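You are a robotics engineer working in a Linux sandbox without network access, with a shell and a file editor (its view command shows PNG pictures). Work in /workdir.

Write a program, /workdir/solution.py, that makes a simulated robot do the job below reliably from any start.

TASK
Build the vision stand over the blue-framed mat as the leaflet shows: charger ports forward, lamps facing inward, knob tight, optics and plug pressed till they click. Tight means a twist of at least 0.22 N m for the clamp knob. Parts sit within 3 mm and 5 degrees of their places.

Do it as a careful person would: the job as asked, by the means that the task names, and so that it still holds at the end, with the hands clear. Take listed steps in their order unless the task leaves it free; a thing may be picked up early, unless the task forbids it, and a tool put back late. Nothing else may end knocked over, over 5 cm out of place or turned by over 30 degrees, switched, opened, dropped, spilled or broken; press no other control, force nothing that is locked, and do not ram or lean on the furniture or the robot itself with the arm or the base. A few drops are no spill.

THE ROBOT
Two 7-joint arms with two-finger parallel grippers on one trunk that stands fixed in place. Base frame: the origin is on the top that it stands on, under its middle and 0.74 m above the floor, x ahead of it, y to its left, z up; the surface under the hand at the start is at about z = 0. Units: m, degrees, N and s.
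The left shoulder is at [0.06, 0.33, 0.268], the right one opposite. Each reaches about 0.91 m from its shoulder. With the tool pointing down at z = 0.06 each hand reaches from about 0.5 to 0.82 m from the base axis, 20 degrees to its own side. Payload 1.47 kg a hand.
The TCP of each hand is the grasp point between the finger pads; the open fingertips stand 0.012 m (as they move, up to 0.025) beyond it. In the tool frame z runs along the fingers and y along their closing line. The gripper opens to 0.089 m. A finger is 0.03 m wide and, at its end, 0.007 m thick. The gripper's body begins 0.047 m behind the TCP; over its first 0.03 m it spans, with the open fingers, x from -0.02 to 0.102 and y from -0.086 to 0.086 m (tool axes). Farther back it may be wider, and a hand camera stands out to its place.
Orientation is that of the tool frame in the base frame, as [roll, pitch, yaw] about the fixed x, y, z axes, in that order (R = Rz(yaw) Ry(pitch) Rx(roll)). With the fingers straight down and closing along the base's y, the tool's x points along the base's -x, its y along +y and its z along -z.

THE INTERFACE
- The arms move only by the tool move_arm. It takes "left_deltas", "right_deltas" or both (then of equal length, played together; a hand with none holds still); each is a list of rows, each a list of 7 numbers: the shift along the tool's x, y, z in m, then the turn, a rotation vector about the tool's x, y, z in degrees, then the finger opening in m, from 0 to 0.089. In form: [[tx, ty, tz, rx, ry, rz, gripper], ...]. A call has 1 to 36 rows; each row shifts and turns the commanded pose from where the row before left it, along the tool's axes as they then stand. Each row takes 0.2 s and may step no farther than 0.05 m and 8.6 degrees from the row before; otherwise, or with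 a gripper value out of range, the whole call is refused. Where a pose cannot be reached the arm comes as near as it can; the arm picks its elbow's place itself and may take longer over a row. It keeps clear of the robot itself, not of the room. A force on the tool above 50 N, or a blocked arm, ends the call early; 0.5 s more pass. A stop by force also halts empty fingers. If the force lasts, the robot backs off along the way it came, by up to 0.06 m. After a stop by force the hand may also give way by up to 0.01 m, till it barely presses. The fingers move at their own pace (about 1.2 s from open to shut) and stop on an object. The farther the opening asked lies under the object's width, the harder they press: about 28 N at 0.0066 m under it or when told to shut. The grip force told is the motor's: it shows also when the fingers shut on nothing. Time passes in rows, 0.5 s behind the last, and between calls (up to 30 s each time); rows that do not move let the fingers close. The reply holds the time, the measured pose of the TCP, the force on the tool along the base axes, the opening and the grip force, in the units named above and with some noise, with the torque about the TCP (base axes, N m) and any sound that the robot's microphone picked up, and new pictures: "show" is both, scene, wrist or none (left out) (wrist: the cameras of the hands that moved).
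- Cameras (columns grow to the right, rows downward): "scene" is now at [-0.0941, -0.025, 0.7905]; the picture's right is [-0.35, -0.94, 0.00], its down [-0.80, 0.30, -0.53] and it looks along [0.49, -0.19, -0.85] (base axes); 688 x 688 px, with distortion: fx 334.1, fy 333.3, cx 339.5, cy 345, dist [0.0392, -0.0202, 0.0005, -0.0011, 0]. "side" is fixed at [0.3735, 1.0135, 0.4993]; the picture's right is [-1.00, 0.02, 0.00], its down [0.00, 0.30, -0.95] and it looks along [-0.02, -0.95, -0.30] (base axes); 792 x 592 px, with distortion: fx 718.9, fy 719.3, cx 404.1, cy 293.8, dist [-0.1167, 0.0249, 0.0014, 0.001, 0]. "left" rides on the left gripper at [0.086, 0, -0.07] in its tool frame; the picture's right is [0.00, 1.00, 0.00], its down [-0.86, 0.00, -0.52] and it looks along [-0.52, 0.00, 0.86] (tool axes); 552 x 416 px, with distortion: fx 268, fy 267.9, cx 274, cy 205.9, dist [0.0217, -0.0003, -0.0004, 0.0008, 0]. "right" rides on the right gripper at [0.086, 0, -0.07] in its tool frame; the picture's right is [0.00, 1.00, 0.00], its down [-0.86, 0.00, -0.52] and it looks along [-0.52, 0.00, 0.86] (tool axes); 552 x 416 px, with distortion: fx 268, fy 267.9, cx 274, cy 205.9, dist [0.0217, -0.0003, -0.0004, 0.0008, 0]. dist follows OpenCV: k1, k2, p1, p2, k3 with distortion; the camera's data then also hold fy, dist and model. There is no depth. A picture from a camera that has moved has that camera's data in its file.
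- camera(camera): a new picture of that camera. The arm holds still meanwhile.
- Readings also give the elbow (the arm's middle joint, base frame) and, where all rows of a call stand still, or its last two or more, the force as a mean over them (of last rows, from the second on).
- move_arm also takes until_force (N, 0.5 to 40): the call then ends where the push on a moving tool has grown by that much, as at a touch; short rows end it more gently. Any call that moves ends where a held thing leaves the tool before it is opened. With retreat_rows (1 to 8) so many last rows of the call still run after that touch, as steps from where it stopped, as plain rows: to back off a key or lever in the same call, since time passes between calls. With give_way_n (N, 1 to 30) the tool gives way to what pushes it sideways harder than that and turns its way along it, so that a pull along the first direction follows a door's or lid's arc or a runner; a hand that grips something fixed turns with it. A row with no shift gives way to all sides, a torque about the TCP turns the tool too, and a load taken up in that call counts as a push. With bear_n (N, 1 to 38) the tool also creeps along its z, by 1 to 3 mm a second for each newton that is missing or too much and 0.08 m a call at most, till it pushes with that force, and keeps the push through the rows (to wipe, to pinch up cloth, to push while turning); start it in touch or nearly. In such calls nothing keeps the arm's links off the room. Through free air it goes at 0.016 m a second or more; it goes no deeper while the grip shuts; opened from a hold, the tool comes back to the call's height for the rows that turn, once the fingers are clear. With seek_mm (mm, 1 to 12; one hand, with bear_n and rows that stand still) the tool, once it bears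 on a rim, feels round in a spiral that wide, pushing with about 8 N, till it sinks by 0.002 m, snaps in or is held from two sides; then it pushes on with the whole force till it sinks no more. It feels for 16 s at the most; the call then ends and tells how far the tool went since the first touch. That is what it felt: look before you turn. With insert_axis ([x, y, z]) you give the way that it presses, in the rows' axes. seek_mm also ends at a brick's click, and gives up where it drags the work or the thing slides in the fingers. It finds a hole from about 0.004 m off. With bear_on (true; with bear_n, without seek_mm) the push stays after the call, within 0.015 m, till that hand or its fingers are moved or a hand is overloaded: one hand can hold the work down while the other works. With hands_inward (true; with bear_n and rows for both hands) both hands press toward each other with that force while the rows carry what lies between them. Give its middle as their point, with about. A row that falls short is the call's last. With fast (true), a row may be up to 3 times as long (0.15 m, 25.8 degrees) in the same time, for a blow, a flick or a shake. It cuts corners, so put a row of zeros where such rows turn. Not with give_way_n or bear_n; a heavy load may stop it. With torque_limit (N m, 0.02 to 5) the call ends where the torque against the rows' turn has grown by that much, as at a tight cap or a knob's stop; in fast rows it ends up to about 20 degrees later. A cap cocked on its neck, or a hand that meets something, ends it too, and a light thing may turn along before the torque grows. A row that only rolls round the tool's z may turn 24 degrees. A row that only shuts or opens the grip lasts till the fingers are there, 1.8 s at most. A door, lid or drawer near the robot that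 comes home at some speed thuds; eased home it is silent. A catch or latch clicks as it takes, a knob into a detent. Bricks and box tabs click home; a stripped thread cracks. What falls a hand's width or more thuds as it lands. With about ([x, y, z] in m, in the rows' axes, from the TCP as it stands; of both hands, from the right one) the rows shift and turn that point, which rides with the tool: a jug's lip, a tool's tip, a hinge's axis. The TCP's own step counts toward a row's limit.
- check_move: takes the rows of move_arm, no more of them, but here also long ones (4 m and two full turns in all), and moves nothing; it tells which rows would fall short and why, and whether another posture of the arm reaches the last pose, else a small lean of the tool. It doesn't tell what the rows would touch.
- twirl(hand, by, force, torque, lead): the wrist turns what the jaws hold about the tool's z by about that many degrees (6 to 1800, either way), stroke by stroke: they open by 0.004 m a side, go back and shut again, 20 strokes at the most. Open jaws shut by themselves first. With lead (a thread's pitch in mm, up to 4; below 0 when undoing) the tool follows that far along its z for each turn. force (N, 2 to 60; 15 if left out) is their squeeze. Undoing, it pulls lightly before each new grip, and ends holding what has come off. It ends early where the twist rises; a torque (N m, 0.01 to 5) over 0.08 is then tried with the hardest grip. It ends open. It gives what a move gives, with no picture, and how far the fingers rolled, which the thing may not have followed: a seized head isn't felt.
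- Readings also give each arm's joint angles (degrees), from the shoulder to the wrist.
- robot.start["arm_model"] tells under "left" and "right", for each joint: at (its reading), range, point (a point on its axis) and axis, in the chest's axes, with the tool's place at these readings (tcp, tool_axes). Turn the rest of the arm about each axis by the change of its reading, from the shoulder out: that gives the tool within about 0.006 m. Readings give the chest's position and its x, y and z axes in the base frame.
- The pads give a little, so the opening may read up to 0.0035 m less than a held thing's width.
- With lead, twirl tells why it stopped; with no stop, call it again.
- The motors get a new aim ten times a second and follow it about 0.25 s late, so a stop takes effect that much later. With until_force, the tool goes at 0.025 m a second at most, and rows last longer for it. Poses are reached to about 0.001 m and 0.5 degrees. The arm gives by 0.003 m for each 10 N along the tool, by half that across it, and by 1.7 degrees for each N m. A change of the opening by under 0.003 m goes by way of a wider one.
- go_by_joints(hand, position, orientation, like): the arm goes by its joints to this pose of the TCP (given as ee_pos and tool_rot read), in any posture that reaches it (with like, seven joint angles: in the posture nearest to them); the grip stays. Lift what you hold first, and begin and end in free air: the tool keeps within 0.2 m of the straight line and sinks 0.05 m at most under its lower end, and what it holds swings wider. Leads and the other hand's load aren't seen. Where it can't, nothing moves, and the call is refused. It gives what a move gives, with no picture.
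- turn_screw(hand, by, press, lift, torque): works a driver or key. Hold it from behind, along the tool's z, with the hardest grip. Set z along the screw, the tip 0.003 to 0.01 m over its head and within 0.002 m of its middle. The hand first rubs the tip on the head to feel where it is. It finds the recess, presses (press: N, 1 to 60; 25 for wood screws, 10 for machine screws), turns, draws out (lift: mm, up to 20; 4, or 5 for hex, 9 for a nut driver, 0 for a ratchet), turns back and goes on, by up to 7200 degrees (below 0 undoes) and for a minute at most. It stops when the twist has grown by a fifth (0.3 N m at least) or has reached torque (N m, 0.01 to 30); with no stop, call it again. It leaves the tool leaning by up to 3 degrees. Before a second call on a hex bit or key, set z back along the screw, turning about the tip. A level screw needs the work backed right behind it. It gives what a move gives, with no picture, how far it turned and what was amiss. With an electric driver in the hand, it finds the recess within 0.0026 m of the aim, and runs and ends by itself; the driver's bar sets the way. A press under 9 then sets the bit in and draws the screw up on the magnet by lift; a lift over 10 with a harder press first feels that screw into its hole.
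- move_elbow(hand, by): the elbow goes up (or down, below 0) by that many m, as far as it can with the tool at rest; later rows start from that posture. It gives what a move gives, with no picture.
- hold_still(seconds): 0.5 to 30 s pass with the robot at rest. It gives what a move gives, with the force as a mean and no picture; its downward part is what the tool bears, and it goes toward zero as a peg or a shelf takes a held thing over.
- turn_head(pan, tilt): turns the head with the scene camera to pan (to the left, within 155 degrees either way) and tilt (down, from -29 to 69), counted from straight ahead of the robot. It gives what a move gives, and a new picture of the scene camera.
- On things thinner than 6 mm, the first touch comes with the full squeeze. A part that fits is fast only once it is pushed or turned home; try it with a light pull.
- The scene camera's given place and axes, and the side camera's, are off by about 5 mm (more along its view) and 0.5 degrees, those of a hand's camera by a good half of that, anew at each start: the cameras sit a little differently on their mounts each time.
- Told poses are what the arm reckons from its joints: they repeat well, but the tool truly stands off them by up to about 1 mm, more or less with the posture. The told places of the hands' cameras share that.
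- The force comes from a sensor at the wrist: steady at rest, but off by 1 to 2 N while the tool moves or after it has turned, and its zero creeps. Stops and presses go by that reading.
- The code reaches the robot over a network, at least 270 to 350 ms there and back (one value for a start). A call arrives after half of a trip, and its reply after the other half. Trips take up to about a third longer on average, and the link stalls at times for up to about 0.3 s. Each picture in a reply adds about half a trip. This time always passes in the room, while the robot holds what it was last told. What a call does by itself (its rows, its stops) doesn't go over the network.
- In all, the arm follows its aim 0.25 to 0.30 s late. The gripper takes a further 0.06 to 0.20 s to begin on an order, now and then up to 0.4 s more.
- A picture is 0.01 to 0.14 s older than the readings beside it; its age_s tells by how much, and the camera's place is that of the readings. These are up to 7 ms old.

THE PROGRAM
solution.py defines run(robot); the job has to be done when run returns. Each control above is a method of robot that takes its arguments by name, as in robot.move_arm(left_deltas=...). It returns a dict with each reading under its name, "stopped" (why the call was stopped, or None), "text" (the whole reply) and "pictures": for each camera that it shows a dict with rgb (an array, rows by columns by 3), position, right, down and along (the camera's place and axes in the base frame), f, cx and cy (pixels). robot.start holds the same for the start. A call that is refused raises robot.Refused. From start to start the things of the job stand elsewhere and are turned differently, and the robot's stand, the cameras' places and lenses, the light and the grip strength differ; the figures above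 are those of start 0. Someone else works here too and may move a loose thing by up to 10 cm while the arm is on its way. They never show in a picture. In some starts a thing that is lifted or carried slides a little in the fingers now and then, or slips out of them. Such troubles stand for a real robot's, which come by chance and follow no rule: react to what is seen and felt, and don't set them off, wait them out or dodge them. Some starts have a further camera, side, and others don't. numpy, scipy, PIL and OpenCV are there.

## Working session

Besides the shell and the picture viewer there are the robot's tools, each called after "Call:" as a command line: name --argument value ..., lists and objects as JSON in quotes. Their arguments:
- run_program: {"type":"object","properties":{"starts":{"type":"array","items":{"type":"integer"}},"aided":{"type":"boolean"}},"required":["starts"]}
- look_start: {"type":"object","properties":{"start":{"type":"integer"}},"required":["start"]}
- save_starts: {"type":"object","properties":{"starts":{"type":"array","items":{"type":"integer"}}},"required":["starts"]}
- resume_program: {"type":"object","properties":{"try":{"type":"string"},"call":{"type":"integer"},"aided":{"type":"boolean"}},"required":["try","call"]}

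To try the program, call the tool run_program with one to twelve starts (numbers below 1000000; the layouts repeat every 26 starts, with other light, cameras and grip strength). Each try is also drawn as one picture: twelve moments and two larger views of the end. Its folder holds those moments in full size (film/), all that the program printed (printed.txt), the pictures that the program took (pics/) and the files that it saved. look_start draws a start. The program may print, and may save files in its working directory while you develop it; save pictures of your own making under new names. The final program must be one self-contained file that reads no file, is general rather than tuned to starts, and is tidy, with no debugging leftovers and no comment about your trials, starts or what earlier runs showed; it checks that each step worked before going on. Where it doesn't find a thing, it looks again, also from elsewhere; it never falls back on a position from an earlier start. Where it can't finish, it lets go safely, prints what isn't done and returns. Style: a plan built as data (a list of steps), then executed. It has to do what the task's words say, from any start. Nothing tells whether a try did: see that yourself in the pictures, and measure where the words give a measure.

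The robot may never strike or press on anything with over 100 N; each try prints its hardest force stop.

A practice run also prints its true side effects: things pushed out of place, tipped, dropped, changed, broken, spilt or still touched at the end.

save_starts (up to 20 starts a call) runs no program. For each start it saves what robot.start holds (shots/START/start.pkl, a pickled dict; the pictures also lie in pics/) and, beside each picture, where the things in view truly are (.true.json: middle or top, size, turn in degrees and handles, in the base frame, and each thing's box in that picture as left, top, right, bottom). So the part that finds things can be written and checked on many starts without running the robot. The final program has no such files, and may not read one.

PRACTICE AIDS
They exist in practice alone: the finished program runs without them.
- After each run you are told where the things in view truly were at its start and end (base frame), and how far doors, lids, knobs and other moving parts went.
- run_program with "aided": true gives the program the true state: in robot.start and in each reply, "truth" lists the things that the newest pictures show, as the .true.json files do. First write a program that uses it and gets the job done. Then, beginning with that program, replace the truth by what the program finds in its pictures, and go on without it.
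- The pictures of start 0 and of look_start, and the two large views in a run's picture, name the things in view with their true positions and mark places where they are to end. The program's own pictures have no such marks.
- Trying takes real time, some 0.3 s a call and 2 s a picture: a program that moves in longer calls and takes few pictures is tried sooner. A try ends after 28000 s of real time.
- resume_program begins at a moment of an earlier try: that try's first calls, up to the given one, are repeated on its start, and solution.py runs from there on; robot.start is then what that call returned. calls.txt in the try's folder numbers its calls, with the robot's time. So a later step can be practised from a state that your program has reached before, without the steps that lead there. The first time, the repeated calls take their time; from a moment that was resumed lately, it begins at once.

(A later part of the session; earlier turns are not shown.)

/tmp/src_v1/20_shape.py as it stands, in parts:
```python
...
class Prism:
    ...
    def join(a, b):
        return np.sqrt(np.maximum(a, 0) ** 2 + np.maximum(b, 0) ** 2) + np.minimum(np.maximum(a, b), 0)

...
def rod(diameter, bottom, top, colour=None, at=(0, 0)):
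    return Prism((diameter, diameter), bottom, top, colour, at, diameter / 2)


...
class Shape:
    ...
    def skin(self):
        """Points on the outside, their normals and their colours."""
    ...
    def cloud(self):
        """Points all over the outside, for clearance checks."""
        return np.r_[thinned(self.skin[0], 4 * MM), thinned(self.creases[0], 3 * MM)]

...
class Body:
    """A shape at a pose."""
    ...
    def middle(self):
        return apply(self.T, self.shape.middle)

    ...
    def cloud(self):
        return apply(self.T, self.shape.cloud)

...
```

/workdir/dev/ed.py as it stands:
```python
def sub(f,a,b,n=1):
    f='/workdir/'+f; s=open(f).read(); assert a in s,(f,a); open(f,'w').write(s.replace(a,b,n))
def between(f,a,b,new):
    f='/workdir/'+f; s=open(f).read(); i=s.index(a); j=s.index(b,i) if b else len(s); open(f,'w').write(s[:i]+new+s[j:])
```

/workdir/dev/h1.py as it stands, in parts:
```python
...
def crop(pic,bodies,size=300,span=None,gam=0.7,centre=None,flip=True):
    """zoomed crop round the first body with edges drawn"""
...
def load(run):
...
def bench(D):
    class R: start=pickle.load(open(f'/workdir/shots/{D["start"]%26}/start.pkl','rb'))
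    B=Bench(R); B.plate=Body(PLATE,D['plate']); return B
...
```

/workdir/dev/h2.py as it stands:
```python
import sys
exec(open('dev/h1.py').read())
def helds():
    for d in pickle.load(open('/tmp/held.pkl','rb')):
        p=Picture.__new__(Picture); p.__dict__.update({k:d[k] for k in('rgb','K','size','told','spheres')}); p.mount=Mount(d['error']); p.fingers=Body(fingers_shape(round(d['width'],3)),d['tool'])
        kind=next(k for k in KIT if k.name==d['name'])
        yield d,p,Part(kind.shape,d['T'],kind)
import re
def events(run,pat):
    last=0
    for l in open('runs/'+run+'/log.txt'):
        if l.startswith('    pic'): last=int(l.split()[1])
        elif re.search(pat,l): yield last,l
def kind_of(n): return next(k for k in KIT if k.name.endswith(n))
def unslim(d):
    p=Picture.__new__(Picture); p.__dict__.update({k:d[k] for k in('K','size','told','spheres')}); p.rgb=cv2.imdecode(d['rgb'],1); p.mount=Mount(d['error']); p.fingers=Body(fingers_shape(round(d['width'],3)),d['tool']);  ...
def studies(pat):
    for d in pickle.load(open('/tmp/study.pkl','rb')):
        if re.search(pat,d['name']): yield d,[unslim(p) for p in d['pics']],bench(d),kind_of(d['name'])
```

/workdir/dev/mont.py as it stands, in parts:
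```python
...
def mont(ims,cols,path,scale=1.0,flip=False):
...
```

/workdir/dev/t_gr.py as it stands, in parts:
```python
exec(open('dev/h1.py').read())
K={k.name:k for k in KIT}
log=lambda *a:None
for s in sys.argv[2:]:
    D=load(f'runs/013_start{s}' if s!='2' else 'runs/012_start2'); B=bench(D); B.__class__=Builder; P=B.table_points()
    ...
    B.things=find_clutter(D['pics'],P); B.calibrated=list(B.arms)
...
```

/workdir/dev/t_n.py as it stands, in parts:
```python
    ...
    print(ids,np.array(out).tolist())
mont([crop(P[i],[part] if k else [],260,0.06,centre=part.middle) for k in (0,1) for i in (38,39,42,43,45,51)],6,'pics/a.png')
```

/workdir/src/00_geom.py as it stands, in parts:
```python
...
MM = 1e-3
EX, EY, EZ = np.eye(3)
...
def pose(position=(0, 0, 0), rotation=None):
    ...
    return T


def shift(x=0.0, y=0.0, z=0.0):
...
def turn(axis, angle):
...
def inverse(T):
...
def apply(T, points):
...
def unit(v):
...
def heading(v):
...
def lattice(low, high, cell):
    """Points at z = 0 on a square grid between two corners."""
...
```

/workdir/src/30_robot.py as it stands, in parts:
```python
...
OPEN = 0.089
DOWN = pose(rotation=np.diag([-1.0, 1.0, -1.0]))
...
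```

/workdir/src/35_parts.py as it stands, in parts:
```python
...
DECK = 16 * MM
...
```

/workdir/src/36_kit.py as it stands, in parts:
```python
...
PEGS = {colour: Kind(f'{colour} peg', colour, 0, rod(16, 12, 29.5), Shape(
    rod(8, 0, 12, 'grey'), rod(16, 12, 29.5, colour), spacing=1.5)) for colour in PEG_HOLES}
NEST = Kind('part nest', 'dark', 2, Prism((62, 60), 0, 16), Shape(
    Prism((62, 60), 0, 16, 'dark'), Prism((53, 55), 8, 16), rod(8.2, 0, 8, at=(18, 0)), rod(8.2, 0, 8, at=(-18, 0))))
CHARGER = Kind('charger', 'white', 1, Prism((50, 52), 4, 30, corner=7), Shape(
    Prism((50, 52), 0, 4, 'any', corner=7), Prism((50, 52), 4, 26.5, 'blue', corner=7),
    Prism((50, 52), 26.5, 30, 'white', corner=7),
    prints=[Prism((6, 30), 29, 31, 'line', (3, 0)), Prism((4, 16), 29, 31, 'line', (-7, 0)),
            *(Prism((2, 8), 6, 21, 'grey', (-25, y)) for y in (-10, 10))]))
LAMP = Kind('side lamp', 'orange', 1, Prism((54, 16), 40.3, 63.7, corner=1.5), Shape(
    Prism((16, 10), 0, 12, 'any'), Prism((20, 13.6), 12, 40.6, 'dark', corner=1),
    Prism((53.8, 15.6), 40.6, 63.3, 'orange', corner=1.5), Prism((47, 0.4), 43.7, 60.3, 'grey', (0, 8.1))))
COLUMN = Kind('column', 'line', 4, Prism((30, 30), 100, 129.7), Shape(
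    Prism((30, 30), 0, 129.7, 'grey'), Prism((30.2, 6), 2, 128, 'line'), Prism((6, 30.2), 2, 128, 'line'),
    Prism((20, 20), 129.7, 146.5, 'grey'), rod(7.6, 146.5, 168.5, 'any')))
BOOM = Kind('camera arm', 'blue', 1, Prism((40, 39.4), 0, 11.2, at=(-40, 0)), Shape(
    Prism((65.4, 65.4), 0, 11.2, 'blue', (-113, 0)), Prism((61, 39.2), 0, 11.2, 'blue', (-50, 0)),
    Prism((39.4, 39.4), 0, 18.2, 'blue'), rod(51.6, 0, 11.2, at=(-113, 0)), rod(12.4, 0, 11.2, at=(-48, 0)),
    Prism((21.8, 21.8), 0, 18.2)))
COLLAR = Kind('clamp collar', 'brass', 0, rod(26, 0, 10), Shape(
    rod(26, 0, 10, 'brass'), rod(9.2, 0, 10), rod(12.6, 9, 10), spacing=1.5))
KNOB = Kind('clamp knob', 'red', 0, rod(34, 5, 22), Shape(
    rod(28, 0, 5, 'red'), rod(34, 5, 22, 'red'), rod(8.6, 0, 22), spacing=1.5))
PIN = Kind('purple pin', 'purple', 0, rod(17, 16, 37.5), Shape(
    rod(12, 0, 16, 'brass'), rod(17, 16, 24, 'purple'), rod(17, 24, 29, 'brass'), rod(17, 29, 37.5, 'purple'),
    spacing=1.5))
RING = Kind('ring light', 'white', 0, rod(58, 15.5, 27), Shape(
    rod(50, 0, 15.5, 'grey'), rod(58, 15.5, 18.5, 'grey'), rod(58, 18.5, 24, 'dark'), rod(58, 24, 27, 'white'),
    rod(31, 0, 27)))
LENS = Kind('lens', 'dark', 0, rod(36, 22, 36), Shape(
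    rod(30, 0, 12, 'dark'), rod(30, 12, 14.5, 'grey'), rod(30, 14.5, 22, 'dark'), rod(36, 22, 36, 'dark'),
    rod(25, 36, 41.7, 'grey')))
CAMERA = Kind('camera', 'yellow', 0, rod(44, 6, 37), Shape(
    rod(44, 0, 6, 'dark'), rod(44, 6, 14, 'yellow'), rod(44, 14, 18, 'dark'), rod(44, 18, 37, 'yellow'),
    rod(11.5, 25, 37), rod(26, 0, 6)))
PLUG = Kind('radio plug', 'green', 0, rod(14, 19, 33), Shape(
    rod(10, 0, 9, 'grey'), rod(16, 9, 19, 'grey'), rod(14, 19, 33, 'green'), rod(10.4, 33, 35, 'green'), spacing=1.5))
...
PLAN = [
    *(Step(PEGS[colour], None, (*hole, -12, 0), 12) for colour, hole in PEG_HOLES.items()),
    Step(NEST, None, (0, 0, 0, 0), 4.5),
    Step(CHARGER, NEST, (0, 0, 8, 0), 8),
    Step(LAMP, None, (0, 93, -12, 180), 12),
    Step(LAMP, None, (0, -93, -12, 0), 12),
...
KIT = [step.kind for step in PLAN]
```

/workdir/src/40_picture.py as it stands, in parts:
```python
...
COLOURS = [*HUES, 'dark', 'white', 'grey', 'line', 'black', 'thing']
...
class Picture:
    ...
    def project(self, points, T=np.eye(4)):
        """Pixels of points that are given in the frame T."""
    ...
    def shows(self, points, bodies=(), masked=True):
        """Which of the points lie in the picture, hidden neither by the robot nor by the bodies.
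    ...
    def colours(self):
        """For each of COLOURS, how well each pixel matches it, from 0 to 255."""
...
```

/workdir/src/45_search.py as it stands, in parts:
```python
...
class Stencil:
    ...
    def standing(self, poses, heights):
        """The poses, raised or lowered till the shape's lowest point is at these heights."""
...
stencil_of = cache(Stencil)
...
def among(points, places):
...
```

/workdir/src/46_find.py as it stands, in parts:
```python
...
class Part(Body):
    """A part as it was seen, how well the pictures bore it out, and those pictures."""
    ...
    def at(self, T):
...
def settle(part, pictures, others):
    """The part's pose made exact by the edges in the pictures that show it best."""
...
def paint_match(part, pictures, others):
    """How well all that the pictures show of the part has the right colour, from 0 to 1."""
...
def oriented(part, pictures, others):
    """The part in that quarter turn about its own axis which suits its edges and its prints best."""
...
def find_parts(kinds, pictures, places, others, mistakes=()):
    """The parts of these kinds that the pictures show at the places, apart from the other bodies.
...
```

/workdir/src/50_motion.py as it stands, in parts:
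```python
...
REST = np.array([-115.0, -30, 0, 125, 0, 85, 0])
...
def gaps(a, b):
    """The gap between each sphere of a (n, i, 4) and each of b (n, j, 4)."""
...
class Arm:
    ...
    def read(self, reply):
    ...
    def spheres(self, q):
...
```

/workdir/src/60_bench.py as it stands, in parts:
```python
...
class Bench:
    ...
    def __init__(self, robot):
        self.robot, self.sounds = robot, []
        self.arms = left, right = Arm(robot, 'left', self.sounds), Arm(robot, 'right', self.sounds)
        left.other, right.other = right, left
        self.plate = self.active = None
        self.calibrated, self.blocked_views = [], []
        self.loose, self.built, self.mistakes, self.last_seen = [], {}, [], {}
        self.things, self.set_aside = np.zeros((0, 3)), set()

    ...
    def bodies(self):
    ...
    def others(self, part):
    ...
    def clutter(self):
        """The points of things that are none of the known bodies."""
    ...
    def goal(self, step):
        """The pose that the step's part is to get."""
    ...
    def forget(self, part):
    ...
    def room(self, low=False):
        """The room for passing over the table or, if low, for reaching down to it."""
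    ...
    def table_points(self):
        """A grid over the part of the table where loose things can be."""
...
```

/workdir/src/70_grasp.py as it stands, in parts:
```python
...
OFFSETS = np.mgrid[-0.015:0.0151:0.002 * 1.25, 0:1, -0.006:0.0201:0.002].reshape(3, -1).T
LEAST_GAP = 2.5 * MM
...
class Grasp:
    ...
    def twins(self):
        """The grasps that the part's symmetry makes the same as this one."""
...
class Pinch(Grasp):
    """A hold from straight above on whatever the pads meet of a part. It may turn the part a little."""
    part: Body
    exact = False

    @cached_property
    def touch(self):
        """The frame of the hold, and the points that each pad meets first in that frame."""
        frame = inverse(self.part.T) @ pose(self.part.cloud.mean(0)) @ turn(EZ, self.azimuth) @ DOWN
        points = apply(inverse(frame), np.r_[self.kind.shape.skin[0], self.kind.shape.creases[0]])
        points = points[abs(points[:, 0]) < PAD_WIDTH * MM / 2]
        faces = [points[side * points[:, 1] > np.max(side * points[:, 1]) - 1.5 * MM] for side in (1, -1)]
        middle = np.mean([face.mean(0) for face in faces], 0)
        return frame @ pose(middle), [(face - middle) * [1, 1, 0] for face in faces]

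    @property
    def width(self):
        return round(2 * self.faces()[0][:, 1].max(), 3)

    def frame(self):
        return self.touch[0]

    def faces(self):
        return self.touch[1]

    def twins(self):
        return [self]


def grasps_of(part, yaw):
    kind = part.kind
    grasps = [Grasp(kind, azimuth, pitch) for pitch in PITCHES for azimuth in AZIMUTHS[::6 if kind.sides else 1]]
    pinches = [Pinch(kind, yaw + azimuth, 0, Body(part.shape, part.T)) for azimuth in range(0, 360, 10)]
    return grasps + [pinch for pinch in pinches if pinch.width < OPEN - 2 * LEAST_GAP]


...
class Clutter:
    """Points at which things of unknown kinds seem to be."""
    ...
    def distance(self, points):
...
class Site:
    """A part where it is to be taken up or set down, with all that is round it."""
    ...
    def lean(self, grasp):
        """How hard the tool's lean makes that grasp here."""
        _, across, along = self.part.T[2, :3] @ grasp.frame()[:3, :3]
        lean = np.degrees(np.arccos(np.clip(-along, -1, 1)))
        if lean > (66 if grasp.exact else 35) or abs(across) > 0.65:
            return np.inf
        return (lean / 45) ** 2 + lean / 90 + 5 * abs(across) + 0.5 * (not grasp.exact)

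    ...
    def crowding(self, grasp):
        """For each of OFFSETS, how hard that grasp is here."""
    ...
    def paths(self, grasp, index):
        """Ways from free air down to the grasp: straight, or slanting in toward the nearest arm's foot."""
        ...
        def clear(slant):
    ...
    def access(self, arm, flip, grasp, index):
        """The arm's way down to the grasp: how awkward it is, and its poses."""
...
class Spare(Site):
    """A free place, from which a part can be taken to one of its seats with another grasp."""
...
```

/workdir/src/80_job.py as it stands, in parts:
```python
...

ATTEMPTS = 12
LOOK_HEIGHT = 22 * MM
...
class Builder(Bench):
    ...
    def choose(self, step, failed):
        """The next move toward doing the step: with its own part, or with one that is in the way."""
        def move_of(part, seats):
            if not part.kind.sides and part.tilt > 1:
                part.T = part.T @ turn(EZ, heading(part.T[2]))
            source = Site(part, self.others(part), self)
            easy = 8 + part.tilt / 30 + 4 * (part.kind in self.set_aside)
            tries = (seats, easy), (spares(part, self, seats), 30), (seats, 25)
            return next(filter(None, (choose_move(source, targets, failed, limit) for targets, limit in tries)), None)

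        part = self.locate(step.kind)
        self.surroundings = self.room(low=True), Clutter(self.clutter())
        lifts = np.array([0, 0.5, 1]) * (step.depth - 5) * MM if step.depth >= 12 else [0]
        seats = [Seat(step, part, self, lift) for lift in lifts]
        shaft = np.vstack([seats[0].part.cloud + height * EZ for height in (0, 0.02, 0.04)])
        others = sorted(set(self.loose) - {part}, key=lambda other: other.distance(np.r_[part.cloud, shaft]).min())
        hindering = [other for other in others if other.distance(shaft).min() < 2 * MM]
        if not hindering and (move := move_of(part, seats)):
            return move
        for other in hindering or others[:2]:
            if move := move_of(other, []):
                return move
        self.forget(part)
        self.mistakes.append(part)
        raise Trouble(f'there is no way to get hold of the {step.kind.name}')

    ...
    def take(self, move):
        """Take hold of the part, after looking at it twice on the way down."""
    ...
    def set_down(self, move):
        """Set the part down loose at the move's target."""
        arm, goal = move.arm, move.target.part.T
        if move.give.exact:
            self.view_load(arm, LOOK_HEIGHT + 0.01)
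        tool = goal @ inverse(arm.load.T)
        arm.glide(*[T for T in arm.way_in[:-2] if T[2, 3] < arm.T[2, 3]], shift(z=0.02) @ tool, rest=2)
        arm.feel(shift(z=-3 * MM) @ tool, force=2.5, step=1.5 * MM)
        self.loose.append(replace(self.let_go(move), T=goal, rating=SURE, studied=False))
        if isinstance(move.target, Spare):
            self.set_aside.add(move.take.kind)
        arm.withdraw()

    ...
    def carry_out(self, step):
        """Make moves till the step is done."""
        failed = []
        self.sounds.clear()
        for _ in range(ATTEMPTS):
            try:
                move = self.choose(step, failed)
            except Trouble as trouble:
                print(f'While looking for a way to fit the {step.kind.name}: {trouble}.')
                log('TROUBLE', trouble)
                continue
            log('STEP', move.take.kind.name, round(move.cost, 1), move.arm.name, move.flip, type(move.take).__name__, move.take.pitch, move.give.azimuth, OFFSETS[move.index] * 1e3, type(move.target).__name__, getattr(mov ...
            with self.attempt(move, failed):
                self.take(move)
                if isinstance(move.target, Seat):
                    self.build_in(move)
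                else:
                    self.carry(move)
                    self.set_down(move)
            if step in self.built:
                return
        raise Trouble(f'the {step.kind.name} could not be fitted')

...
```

```bash
cd /workdir && export OMP_NUM_THREADS=1 OPENBLAS_NUM_THREADS=1; cat > /tmp/e.py <<'E'
exec(open('dev/ed.py').read())
sub('src/70_grasp.py','"""A hold from straight above on whatever','"""A hold from above on whatever')
sub('src/70_grasp.py',"frame = inverse(self.part.T) @ pose(self.part.cloud.mean(0)) @ turn(EZ, self.azimuth) @ DOWN\n","frame = (inverse(self.part.T) @ pose(self.part.cloud.mean(0)) @ turn(EZ, self.azimuth) @ DOWN\n                 @ turn(EY, self.pitch))\n")
sub('src/70_grasp.py',"""    pinches = [Pinch(kind, yaw + azimuth, 0, Body(part.shape, part.T)) for azimuth in range(0, 360, 10)]
    return grasps + [pinch for pinch in pinches if pinch.width < OPEN - 2 * LEAST_GAP]
""","""    pinches = [Pinch(kind, yaw + azimuth, pitch, Body(part.shape, part.T))
               for pitch in (0, 25, -25, 50, -50) for azimuth in range(0, 360, 15 if pitch else 10)]
    return grasps + [pinch for pinch in pinches if pinch.width < OPEN - 2 * LEAST_GAP]
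""")
sub('src/70_grasp.py',"if lean > (66 if grasp.exact else 35) or","if lean > 66 or")
between('src/80_job.py',"        others = sorted(set(self.loose)","        self.forget(part)\n        self.mistakes","""        gaps = {other: other.distance(np.r_[part.cloud, shaft]).min() for other in self.loose if other is not part}
        hindering = [other for other in gaps if other.distance(shaft).min() < 2 * MM]
        if not hindering and (move := move_of(part, seats)):
            return move
        near = [other for other in gaps if gaps[other] < 0.07 and other.kind not in self.set_aside]
        for other in hindering or sorted(near, key=gaps.get):
            if move := move_of(other, []):
                return move
""")
sub('src/80_job.py',"        self.sounds.clear()\n","        self.sounds.clear()\n        self.set_aside.clear()\n")
sub('src/80_job.py',"ATTEMPTS = 12","ATTEMPTS = 24")
E
python3 /tmp/e.py; cat >> dev/h2.py <<'E'
def world(s,k):
    w=pickle.load(open('dev/worlds.pkl','rb'))[s]; B=bench(w); B.__class__=Builder; K={k.name:k for k in KIT}
    B.loose=[Part(K[n].shape,T,K[n],1,(),True) for n,T,r in w['loose']]; B.things=w['things']; B.calibrated=list(B.arms)
    for a in B.arms: a.q=REST.copy(); a.waiting=a.spheres(a.q)[0]
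    for st in PLAN[:k]:
        B.forget(next(p for p in B.loose if p.kind is st.kind)); B.built[st]=Part(st.kind.shape,B.goal(st),st.kind)
    return B
def dropped(seed):
    r=np.random.default_rng(seed); s=r.choice([14,4,20,6,17,5,0,2,22,12,1,7,9]); k=seed%17; B=world(s,k); st=PLAN[k]
    p=next(p for p in B.loose if p.kind is st.kind); B.forget(p)
    for q in B.loose: q.rating=.9
    u=r.random(); A=pose() if u<.25 else turn(EX,180) if u<.45 else turn(EX,90)@turn(EZ,90*r.integers(4))
    if st.kind in (COLUMN,LAMP) or (st.kind.name[-3:] in('peg','pin','lug') and u<.38): A=turn(EX,90)@turn(EZ,180*r.integers(2))
    if st.kind in (NEST,BOOM,COLLAR) and .45<u<.9: A=turn(EX,180*(u>.7))
    while True:
        pos=p.middle+np.clip(r.uniform(-.4,1.5),0,1)*(B.goal(st)[:3,3]-p.middle)+r.normal(size=3)*.05
        for h in (0,DECK):
            q=p.at(stencil_of(p.shape).standing((pose(pos)@turn(EZ,r.uniform(0,360))@A@pose(-p.shape.middle))[None],h)[0])
            if min(min(b.distance(q.cloud+.001*EZ).min(),q.distance(b.cloud-.001*EZ).min()) for b in B.bodies())>0 and (h==0 or B.plate.distance(q.middle[None]*[1,1,0]+.008*EZ)[0]<-.005) and among(q.middle[None],B.table_points())[0]:
                B.loose.append(q); return s,B,st,q
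def desc(m): return '%s %.0f %s%d %s%d>%s%d'%(m.take.kind.name.split()[-1],m.cost,m.arm.name[0],m.flip,type(m.take).__name__[0],m.take.pitch,type(m.target).__name__[:2],round(m.target.part.tilt))
E
cat > dev/t_drop.py <<'E'
exec(open('dev/h2.py').read())
for seed in eval(sys.argv[1]):
    s,B,st,q=dropped(seed); out=[]; t0=time.time(); ok=False
    B.locate=lambda kind:max((p for p in B.loose if p.kind is kind),key=lambda p:p.rating)
    for _ in range(7):
        try: m=B.choose(st,[])
        except Trouble as e: break
        out.append(desc(m)); p=m.source.part; B.forget(p)
        if isinstance(m.target,Seat): ok=True; break
        B.loose.append(m.target.part); B.set_aside.add(p.kind)
    print('ok  ' if ok else 'FAIL',seed,s,st.kind.name,round(q.tilt),np.round(apply(inverse(B.plate.T),q.middle)*1e3).astype(int),'%.0fs'%(time.time()-t0),' | '.join(out),flush=True)
E
(timeout 560 python3 dev/t_drop.py "range(0,170,2)" > /tmp/d0.txt 2>&1 &) ; timeout 560 python3 dev/t_drop.py "range(1,170,2)" > /tmp/d1.txt 2>&1; cat /tmp/d0.txt /tmp/d1.txt | wc -l; cat /tmp/d0.txt /tmp/d1.txt | grep -E "FAIL|\|.*\||Error"
```

```text
84
FAIL 14 4 lens 180 [-128  -35    5] 61s 
FAIL 16 2 radio plug 180 [-107   76    1] 33s 
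FAIL 30 4 ring light 180 [-162  -64   -2] 22s 
FAIL 36 17 green peg 180 [-74  -6  15] 53s peg 29 r0 G180>Sp180 | peg 29 r0 G180>Sp180 | peg 29 r0 G180>Sp180 | peg 29 r0 G180>Sp180 | peg 29 r0 G180>Sp180 | peg 29 r0 G180>Sp180 | peg 29 r0 G180>Sp180
FAIL 44 22 clamp collar 180 [187 211 -11] 29s 
ok   80 7 purple pin 90 [103  97   8] 39s pin 20 l0 G-90>Sp90 | pin 20 l0 G-90>Sp90 | pin 17 l0 G-90>Sp90 | pin 12 l0 G60>Se0
FAIL 84 22 radio plug 90 [-6 52  8] 5s 
ok   92 5 side lamp 90 [ -53 -235   -8] 14s lamp 23 r0 G90>Sp90 | lamp 11 r0 G60>Sp0 | lamp 1 l0 G-15>Se0
ok   94 14 camera arm 180 [  52 -249   -7] 13s arm 22 r0 G-135>Sp90 | arm 11 r0 G110>Sp90 | arm 5 r0 G45>Se0
FAIL 3 1 red peg 90 [104  73   8] 76s peg 24 r0 G90>Sp90 | peg 24 l0 P0>Sp90 | peg 24 l0 P0>Sp90 | peg 24 l0 P0>Sp90 | peg 24 l0 P0>Sp90 | peg 24 l0 P0>Sp90 | peg 24 l0 P0>Sp90
FAIL 27 14 clamp collar 180 [107  84   5] 101s knob 5 l0 G0>Sp0
ok   29 9 purple pin 90 [183 198  -7] 28s pin 22 l0 G90>Sp90 | pin 18 l0 G90>Sp90 | pin 11 l0 G60>Se0
FAIL 33 7 radio plug 90 [34 72  8] 5s 
ok   53 12 green peg 90 [-15 126  -8] 26s peg 24 r0 P0>Sp90 | peg 19 l0 G-90>Sp90 | peg 13 l0 G-30>Se0
```

```bash
cd /workdir && export OMP_NUM_THREADS=1 OPENBLAS_NUM_THREADS=1; cat > /tmp/e.py <<'E'
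exec(open('dev/ed.py').read())
sub('src/60_bench.py',"np.zeros((0, 3)), set()","np.zeros((0, 3)), Counter()")
sub('src/80_job.py',"4 * (part.kind in self.set_aside)","4 * self.set_aside[part.kind]")
sub('src/80_job.py',"self.set_aside.add(move.take.kind)","self.set_aside[move.take.kind] += 1")
sub('dev/t_drop.py',"B.set_aside.add(p.kind)","B.set_aside[p.kind]+=1")
sub('dev/t_gr.py',"B.set_aside.add(p.kind)","B.set_aside[p.kind]+=1")
sub('src/36_kit.py',"rod(9.2, 0, 10), rod(12.6, 9, 10),","rod(9.2, 0, 10), rod(12.6, 0, 1), rod(12.6, 9, 10),")
sub('dev/h2.py',"    while True:\n        pos=","    if st.kind is COLLAR and u<.9: A=pose()\n    while True:\n        pos=")
E
python3 /tmp/e.py; cat > /tmp/a.py <<'E'
exec(open('dev/h2.py').read())
B=world(4,0); B.loose=[]; B.things=np.array([[9.,9,9]]); B.surroundings=B.room(low=True),Clutter(B.things)
for k in [PEGS['red'],NEST,CHARGER,LAMP,COLUMN,BOOM,KNOB,PIN,RING,LENS,CAMERA,PLUG]:
    S=lambda A,h=0:Site(Part(k.shape,stencil_of(k.shape).standing((shift(.3,.3)@A@pose(-k.shape.middle))[None],h)[0],k),[],B)
    for nm,a,b in (('180>90',turn(EY,180),turn(EY,90)),('90>0',turn(EY,90),pose())):
        src=S(a); src.bodies=[]; out=[]
        for h in (0,.005,.01):
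            t=S(b,h); t.bodies=[]; best=(np.inf,)
            for g in grasps_of(src.part,0):
                if g.exact and np.isfinite(src.lean(g)) and g.azimuth%90==0:
                    for w in g.twins():
                        if np.isfinite(t.lean(w)) and w.azimuth%90==0:
                            c=src.crowding(g)+t.crowding(w)
                            if c.min()<best[0]: best=(round(float(c.min()),1),g.pitch,*(OFFSETS[c.argmin()][::2]*1e3).round(1).tolist())
            out.append(best)
        print(k.name,nm,out)
E
python3 /tmp/a.py
```

```text
red peg 180>90 [(inf,), (inf,), (inf,)]
red peg 90>0 [(6.6, -30, 10.0, 4.0), (6.3, -30, 10.0, 4.0), (6.3, -30, 10.0, 4.0)]
part nest 180>90 [(4.5, -135, 2.5, -6.0), (4.5, -135, 2.5, -6.0), (4.5, -135, 2.5, -6.0)]
part nest 90>0 [(4.4, -30, 0.0, -4.0), (3.7, 45, 0.0, -2.0), (3.3, 45, 0.0, 0.0)]
charger 180>90 [(3.4, -135, 0.0, -6.0), (3.4, -135, 0.0, -6.0), (3.4, -135, 0.0, -6.0)]
charger 90>0 [(3.4, 45, 0.0, -6.0), (3.3, -30, 0.0, 6.0), (3.2, 60, 0.0, 10.0)]
side lamp 180>90 [(3.7, -135, 0.0, -6.0), (3.7, -135, 0.0, -6.0), (3.7, -135, 0.0, -6.0)]
side lamp 90>0 [(3.0, -45, 0.0, 10.0), (3.0, -45, 0.0, 10.0), (3.0, -45, 0.0, 10.0)]
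column 180>90 [(3.3, 135, 0.0, -6.0), (3.2, 135, 0.0, 2.0), (3.1, 135, 0.0, 8.0)]
column 90>0 [(3.3, -45, 0.0, -6.0), (3.3, -45, 0.0, -6.0), (3.3, -45, 0.0, -6.0)]
camera arm 180>90 [(4.1, -135, 0.0, -4.0), (4.1, -135, 0.0, -4.0), (4.1, -135, 0.0, -4.0)]
camera arm 90>0 [(5.1, -30, 0.0, -6.0), (4.3, 45, 0.0, -6.0), (3.7, 45, 0.0, 0.0)]
clamp knob 180>90 [(inf,), (inf,), (7.0, -135, 5.0, 0.0)]
clamp knob 90>0 [(5.4, 60, 5.0, 4.0), (4.6, 60, 2.5, 4.0), (4.2, 60, 0.0, 6.0)]
purple pin 180>90 [(inf,), (inf,), (8.1, -135, 0.0, -4.0)]
purple pin 90>0 [(5.9, 60, -5.0, 2.0), (5.8, 60, -5.0, 2.0), (5.8, 60, -5.0, 2.0)]
ring light 180>90 [(inf,), (7.6, -135, 12.5, 2.0), (6.8, -135, 12.5, 2.0)]
ring light 90>0 [(3.9, -30, 0.0, 10.0), (3.7, -30, 0.0, 10.0), (3.7, -30, 0.0, 10.0)]
lens 180>90 [(inf,), (7.2, -135, 0.0, 0.0), (5.9, -135, 5.0, 4.0)]
lens 90>0 [(4.1, 60, 0.0, 8.0), (4.0, -45, 0.0, 6.0), (4.0, -45, 0.0, 6.0)]
camera 180>90 [(5.1, 135, -10.0, 0.0), (4.3, -135, 2.5, 0.0), (3.9, -135, 5.0, 2.0)]
camera 90>0 [(3.6, -30, 0.0, 8.0), (3.6, 60, 0.0, 10.0), (3.5, 60, 0.0, 10.0)]
radio plug 180>90 [(inf,), (inf,), (inf,)]
radio plug 90>0 [(6.6, -30, 10.0, 4.0), (6.4, 60, -10.0, 4.0), (6.4, 60, -10.0, 4.0)]
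```

```bash
cd /workdir && export OMP_NUM_THREADS=1 OPENBLAS_NUM_THREADS=1; cat > /tmp/e.py <<'E'
exec(open('dev/ed.py').read())
between('src/70_grasp.py',"class Spare(Site):","        self.seats, self.exact",'''class Spare(Site):
    """A free place, from which a part can be taken to one of its seats with another grasp.

    With a lift, the part is let go that far above it.
    """

    def __init__(self, part, T, bench, seats, lift):
        moved = part.at(shift(z=lift) @ T)
        facing = max(unit(arm.foot.middle - moved.middle)[:2] @ T[:2, 2] for arm in bench.calibrated)
        super().__init__(moved, bench.others(part), bench, 4 + moved.tilt / 12 - 2 * facing + lift / (8 * MM))
''')
between('src/70_grasp.py',"    sites = []\n    while merit","\n\n@dataclass\nclass Move",'''    sites = []
    for _ in range(3):
        place = places[merit.argmax()]
        if merit.max() > 0:
            merit = merit * (np.linalg.norm(places - place, axis=1) > 0.12)
            poses = [pose(place) @ turn(EZ, yaw) @ T @ pose(-part.shape.middle) for T in attitudes
                     for yaw in range(0, 360 if part.kind.sides or abs(T[2, 2]) < 0.9 else 1, 45)]
            sites += [Spare(part, T, bench, seats, lift * MM)
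                      for T in stencil_of(part.shape).standing(np.array(poses), place[2])
                      for lift in ((0, 8, 16) if part.tilt > 130 and abs(T[2, 2]) < 0.1 else [0])]
    return sites
''')
E
python3 /tmp/e.py; (timeout 570 python3 dev/t_drop.py "[14,16,30,36,44]+list(range(96,250,2))" > /tmp/d0.txt 2>&1 &) ; timeout 570 python3 dev/t_drop.py "[3,27]+list(range(73,250,2))" > /tmp/d1.txt 2>&1; cat /tmp/d0.txt /tmp/d1.txt | wc -l; cat /tmp/d0.txt /tmp/d1.txt | grep -E "FAIL|\|.*\||Error"
```

```text
104
ok   36 17 green peg 180 [-74  -6  15] 38s peg 27 l0 G135>Sp90 | peg 22 r0 G-110>Sp90 | peg 18 r0 G-90>Sp90 | peg 13 l0 G60>Se0
ok   122 7 red peg 90 [-122  -40   -8] 40s peg 21 l0 G-90>Sp90 | peg 21 l0 G-90>Sp90 | peg 19 l0 G90>Sp90 | peg 10 r0 G-30>Se0
ok   132 7 ring light 90 [-8 56 29] 37s light 24 r0 P-25>Sp90 | light 22 l0 G110>Sp90 | light 18 l0 G-45>Se0
ok   152 22 radio plug 90 [-147   79   -8] 18s plug 23 l0 G-110>Sp90 | plug 15 l0 G-90>Sp90 | plug 10 r0 G-45>Se0
ok   154 6 yellow peg 90 [-214  -92   -8] 25s lamp 7 l0 G-30>Sp0 | peg 15 r0 G60>Sp0 | peg 2 r0 G0>Se0
ok   174 17 part nest 180 [-12 -78   8] 18s nest 23 l0 G135>Sp90 | nest 16 l0 G-90>Sp90 | nest 6 r0 G60>Se0
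FAIL 186 14 radio plug 90 [-42 -85   8] 5s 
ok   196 6 camera arm 180 [  33 -166   -7] 39s arm 24 r0 G-135>Sp90 | arm 21 l0 G-110>Sp90 | arm 16 l0 G110>Sp90 | arm 6 r0 G45>Se0
FAIL 3 1 red peg 90 [104  73   8] 82s peg 24 r0 G90>Sp90 | peg 24 l0 P0>Sp90 | peg 24 l0 P0>Sp90 | peg 24 l0 P0>Sp90 | peg 24 l0 P0>Sp90 | peg 24 l0 P0>Sp90 | peg 24 l0 P0>Sp90
ok   89 7 part nest 180 [12 45  8] 22s nest 24 r0 G135>Sp90 | nest 14 l0 G75>Sp90 | nest 6 l0 G60>Se0
FAIL 109 2 side lamp 90 [-192   27   -8] 25s plug 9 r0 G-30>Sp0 | arm 8 r0 G0>Sp0
FAIL 113 6 clamp knob 0 [-255  158   -5] 33s plug 8 l0 G0>Sp0
FAIL 133 0 lens 90 [-204  -66    2] 11s 
FAIL 135 0 radio plug 90 [167   2  -8] 3s 
ok   143 9 side lamp 90 [-167  256   -8] 18s lamp 27 r0 P-25>Sp90 | lamp 25 r1 P0>Sp90 | lamp 10 l0 G60>Se0
ok   145 0 camera arm 180 [  97 -233   -7] 9s light 6 r0 G0>Sp0 | arm 17 r0 G-135>Sp90 | arm 5 r0 G45>Se0
ok   155 4 green peg 90 [-148  164   -8] 40s peg 23 r0 P0>Sp90 | peg 17 l0 G90>Sp90 | peg 12 l0 G-30>Se0
```

```bash
cd /workdir && export OMP_NUM_THREADS=1 OPENBLAS_NUM_THREADS=1; cat > /tmp/a.py <<'E'
exec(open('dev/h2.py').read())
for seed in eval(sys.argv[1]):
    s,B,st,q=dropped(seed); B.surroundings=B.room(low=True),Clutter(B.clutter())
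    if not q.kind.sides and q.tilt>1: q.T=q.T@turn(EZ,heading(q.T[2]))
    src=Site(q,B.others(q),B); G=[g for g in grasps_of(q,0) if np.isfinite(src.lean(g))]
    C=sorted([(src.crowding(g).min(),i) for i,g in enumerate(G) if np.isfinite(src.crowding(g).min())])
    print(seed,q.kind.name,q.middle*1e3,q.T[:3,2],len(G),len(C),[(o.kind.name,round(o.distance(q.cloud).min()*1e3)) for o in B.loose if o is not q and o.distance(q.cloud).min()<.08])
    n=0;pp=0
    for c,i in C:
        g=G[i]; ix=src.crowding(g).argmin(); pp+=len(src.paths(g,ix))>0; A=[src.access(a,f,g,ix)[0] for a in B.arms for f in (0,1,-1)]
        if np.isfinite(min(A)) and n<4: n+=1; print('    ',round(c,1),type(g).__name__,g.azimuth,g.pitch,np.round(A,1))
    print('   with paths',pp)
E
python3 /tmp/a.py "[109,113,133,135,186,84,33]"
```

```text
109 side lamp [ 142.87 -277.34    8.05] [-0.59  0.81  0.  ] 146 0 [('radio plug', 13)]
   with paths 0
113 clamp knob [78.88  2.38 11.  ] [0. 0. 1.] 348 27 [('radio plug', 4)]
   with paths 0
133 lens [ 131.4  -271.61   17.98] [-0.9  -0.44  0.  ] 202 13 []
   with paths 13
135 radio plug [ 501.75 -203.54    7.97] [-0.95  0.31  0.  ] 202 0 []
   with paths 0
186 radio plug [ 294.55 -389.31   23.97] [0.89 0.46 0.  ] 202 4 []
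   with paths 2
84 radio plug [ 328.76 -253.68   23.97] [0.98 0.2  0.  ] 202 0 []
   with paths 0
33 radio plug [318.78  18.21  23.97] [0.57 0.82 0.  ] 202 0 []
   with paths 0
```

```bash
cd /workdir && export OMP_NUM_THREADS=1 OPENBLAS_NUM_THREADS=1; cat > /tmp/a.py <<'E'
exec(open('dev/h2.py').read())
def lines(part,pics,col):
    pts,nrm,c=(v[part.shape.skin[2]==col] for v in part.shape.skin); P=apply(part.T,pts); N=nrm@part.T[:3,:3].T; v=[]
    for p in pics:
        s=(np.sum(unit(p.eye-P)*N,1)>.15)&p.shows(P,[part]); u=np.round(p.project(P[s])).astype(int); v+=list(p.colours[COLOURS.index(col),u[:,1],u[:,0]]/255)
    return np.mean(v) if v else -1
ims=[]
for d,pics,B,k in studies('charger'):
    f=find_parts([k],pics,d['pos']+lattice((-.03,-.03),(.04,.04),.02),B.bodies())
    if not f: print('NONE',d['run'],d['i']); continue
    f=oriented(f[0],pics,B.bodies()); m=pose(k.shape.middle)
    o=[f.at(f.T@m@turn(EX,fl)@turn(EZ,a)@inverse(m)) for fl in (0,180) for a in (0,90,180,270)]
    print(d['run'],d['true'][2],round(f.tilt),np.array([lines(x,pics,'line') for x in o[:4]]),np.array([lines(x,pics,'grey') for x in o[::2]]),np.array([paint_match(x,pics,[]) for x in o[::2]]),np.array([settle(x,pics,B.bodies()).rating for x in o[::4]]))
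    if len(ims)<8: ims+=[crop(p,[],320,span=.045,centre=f.middle) for p in pics]
mont(ims,4,'pics/a.png')
E
python3 /tmp/a.py
```

```text
020_start1 0 0 [0.06 0.02 0.01 0.02] [-1.    0.09 -1.    0.08] [0.61 0.57 0.56 0.46] [0.49 0.43]
020_start1 0 0 [0.16 0.06 0.02 0.06] [-1.    0.33 -1.    0.38] [0.59 0.57 0.12 0.13] [0.49 0.32]
020_start14 0 0 [0.01 0.   0.   0.  ] [ 0.22 -1.    0.36 -1.  ] [0.87 0.86 0.15 0.12] [0.5  0.33]
020_start17 0 0 [0.03 0.01 0.   0.01] [-1.    0.19 -1.    0.19] [0.85 0.85 0.24 0.25] [0.58 0.38]
020_start2 0 0 [0.04 0.02 0.   0.01] [0.3  0.13 0.31 0.13] [0.81 0.8  0.28 0.25] [0.53 0.41]
020_start4 0 0 [0.03 0.01 0.   0.01] [-1.    0.19 -1.    0.25] [0.85 0.85 0.16 0.15] [0.53 0.44]
020_start4 0 0 [0.05 0.02 0.   0.02] [-1.    0.21 -1.    0.25] [0.85 0.85 0.16 0.15] [0.53 0.42]
020_start4 0 0 [0.05 0.01 0.   0.02] [-1.    0.14 -1.    0.21] [0.84 0.83 0.25 0.21] [0.52 0.43]
020_start5 0 0 [0.16 0.06 0.03 0.07] [0.19 0.2  0.19 0.2 ] [0.81 0.78 0.29 0.29] [0.62 0.39]
020_start7 0 0 [0.02 0.01 0.   0.01] [0.44 0.11 0.36 0.18] [0.8  0.79 0.23 0.2 ] [0.57 0.42]
020_start9 0 0 [0.04 0.02 0.   0.01] [0.28 0.19 0.31 0.22] [0.8  0.8  0.08 0.07] [0.52 0.33]
028_start2 0 0 [0.04 0.01 0.   0.01] [0.39 0.13 0.37 0.14] [0.81 0.81 0.28 0.25] [0.54 0.43]
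028_start26 0 0 [0.02 0.01 0.   0.01] [0.32 0.12 0.36 0.18] [0.8  0.79 0.2  0.18] [0.53 0.36]
028_start32 0 0 [0.05 0.02 0.01 0.02] [ 0.2 -1.   0.2 -1. ] [0.86 0.85 0.27 0.25] [0.58 0.36]
028_start32 0 0 [0.11 0.03 0.   0.03] [ 0.21 -1.    0.2  -1.  ] [0.8  0.78 0.33 0.33] [0.53 0.36]
028_start39 0 0 [0.08 0.02 0.   0.03] [0.19 0.07 0.24 0.09] [0.81 0.8  0.29 0.24] [0.5  0.34]
```

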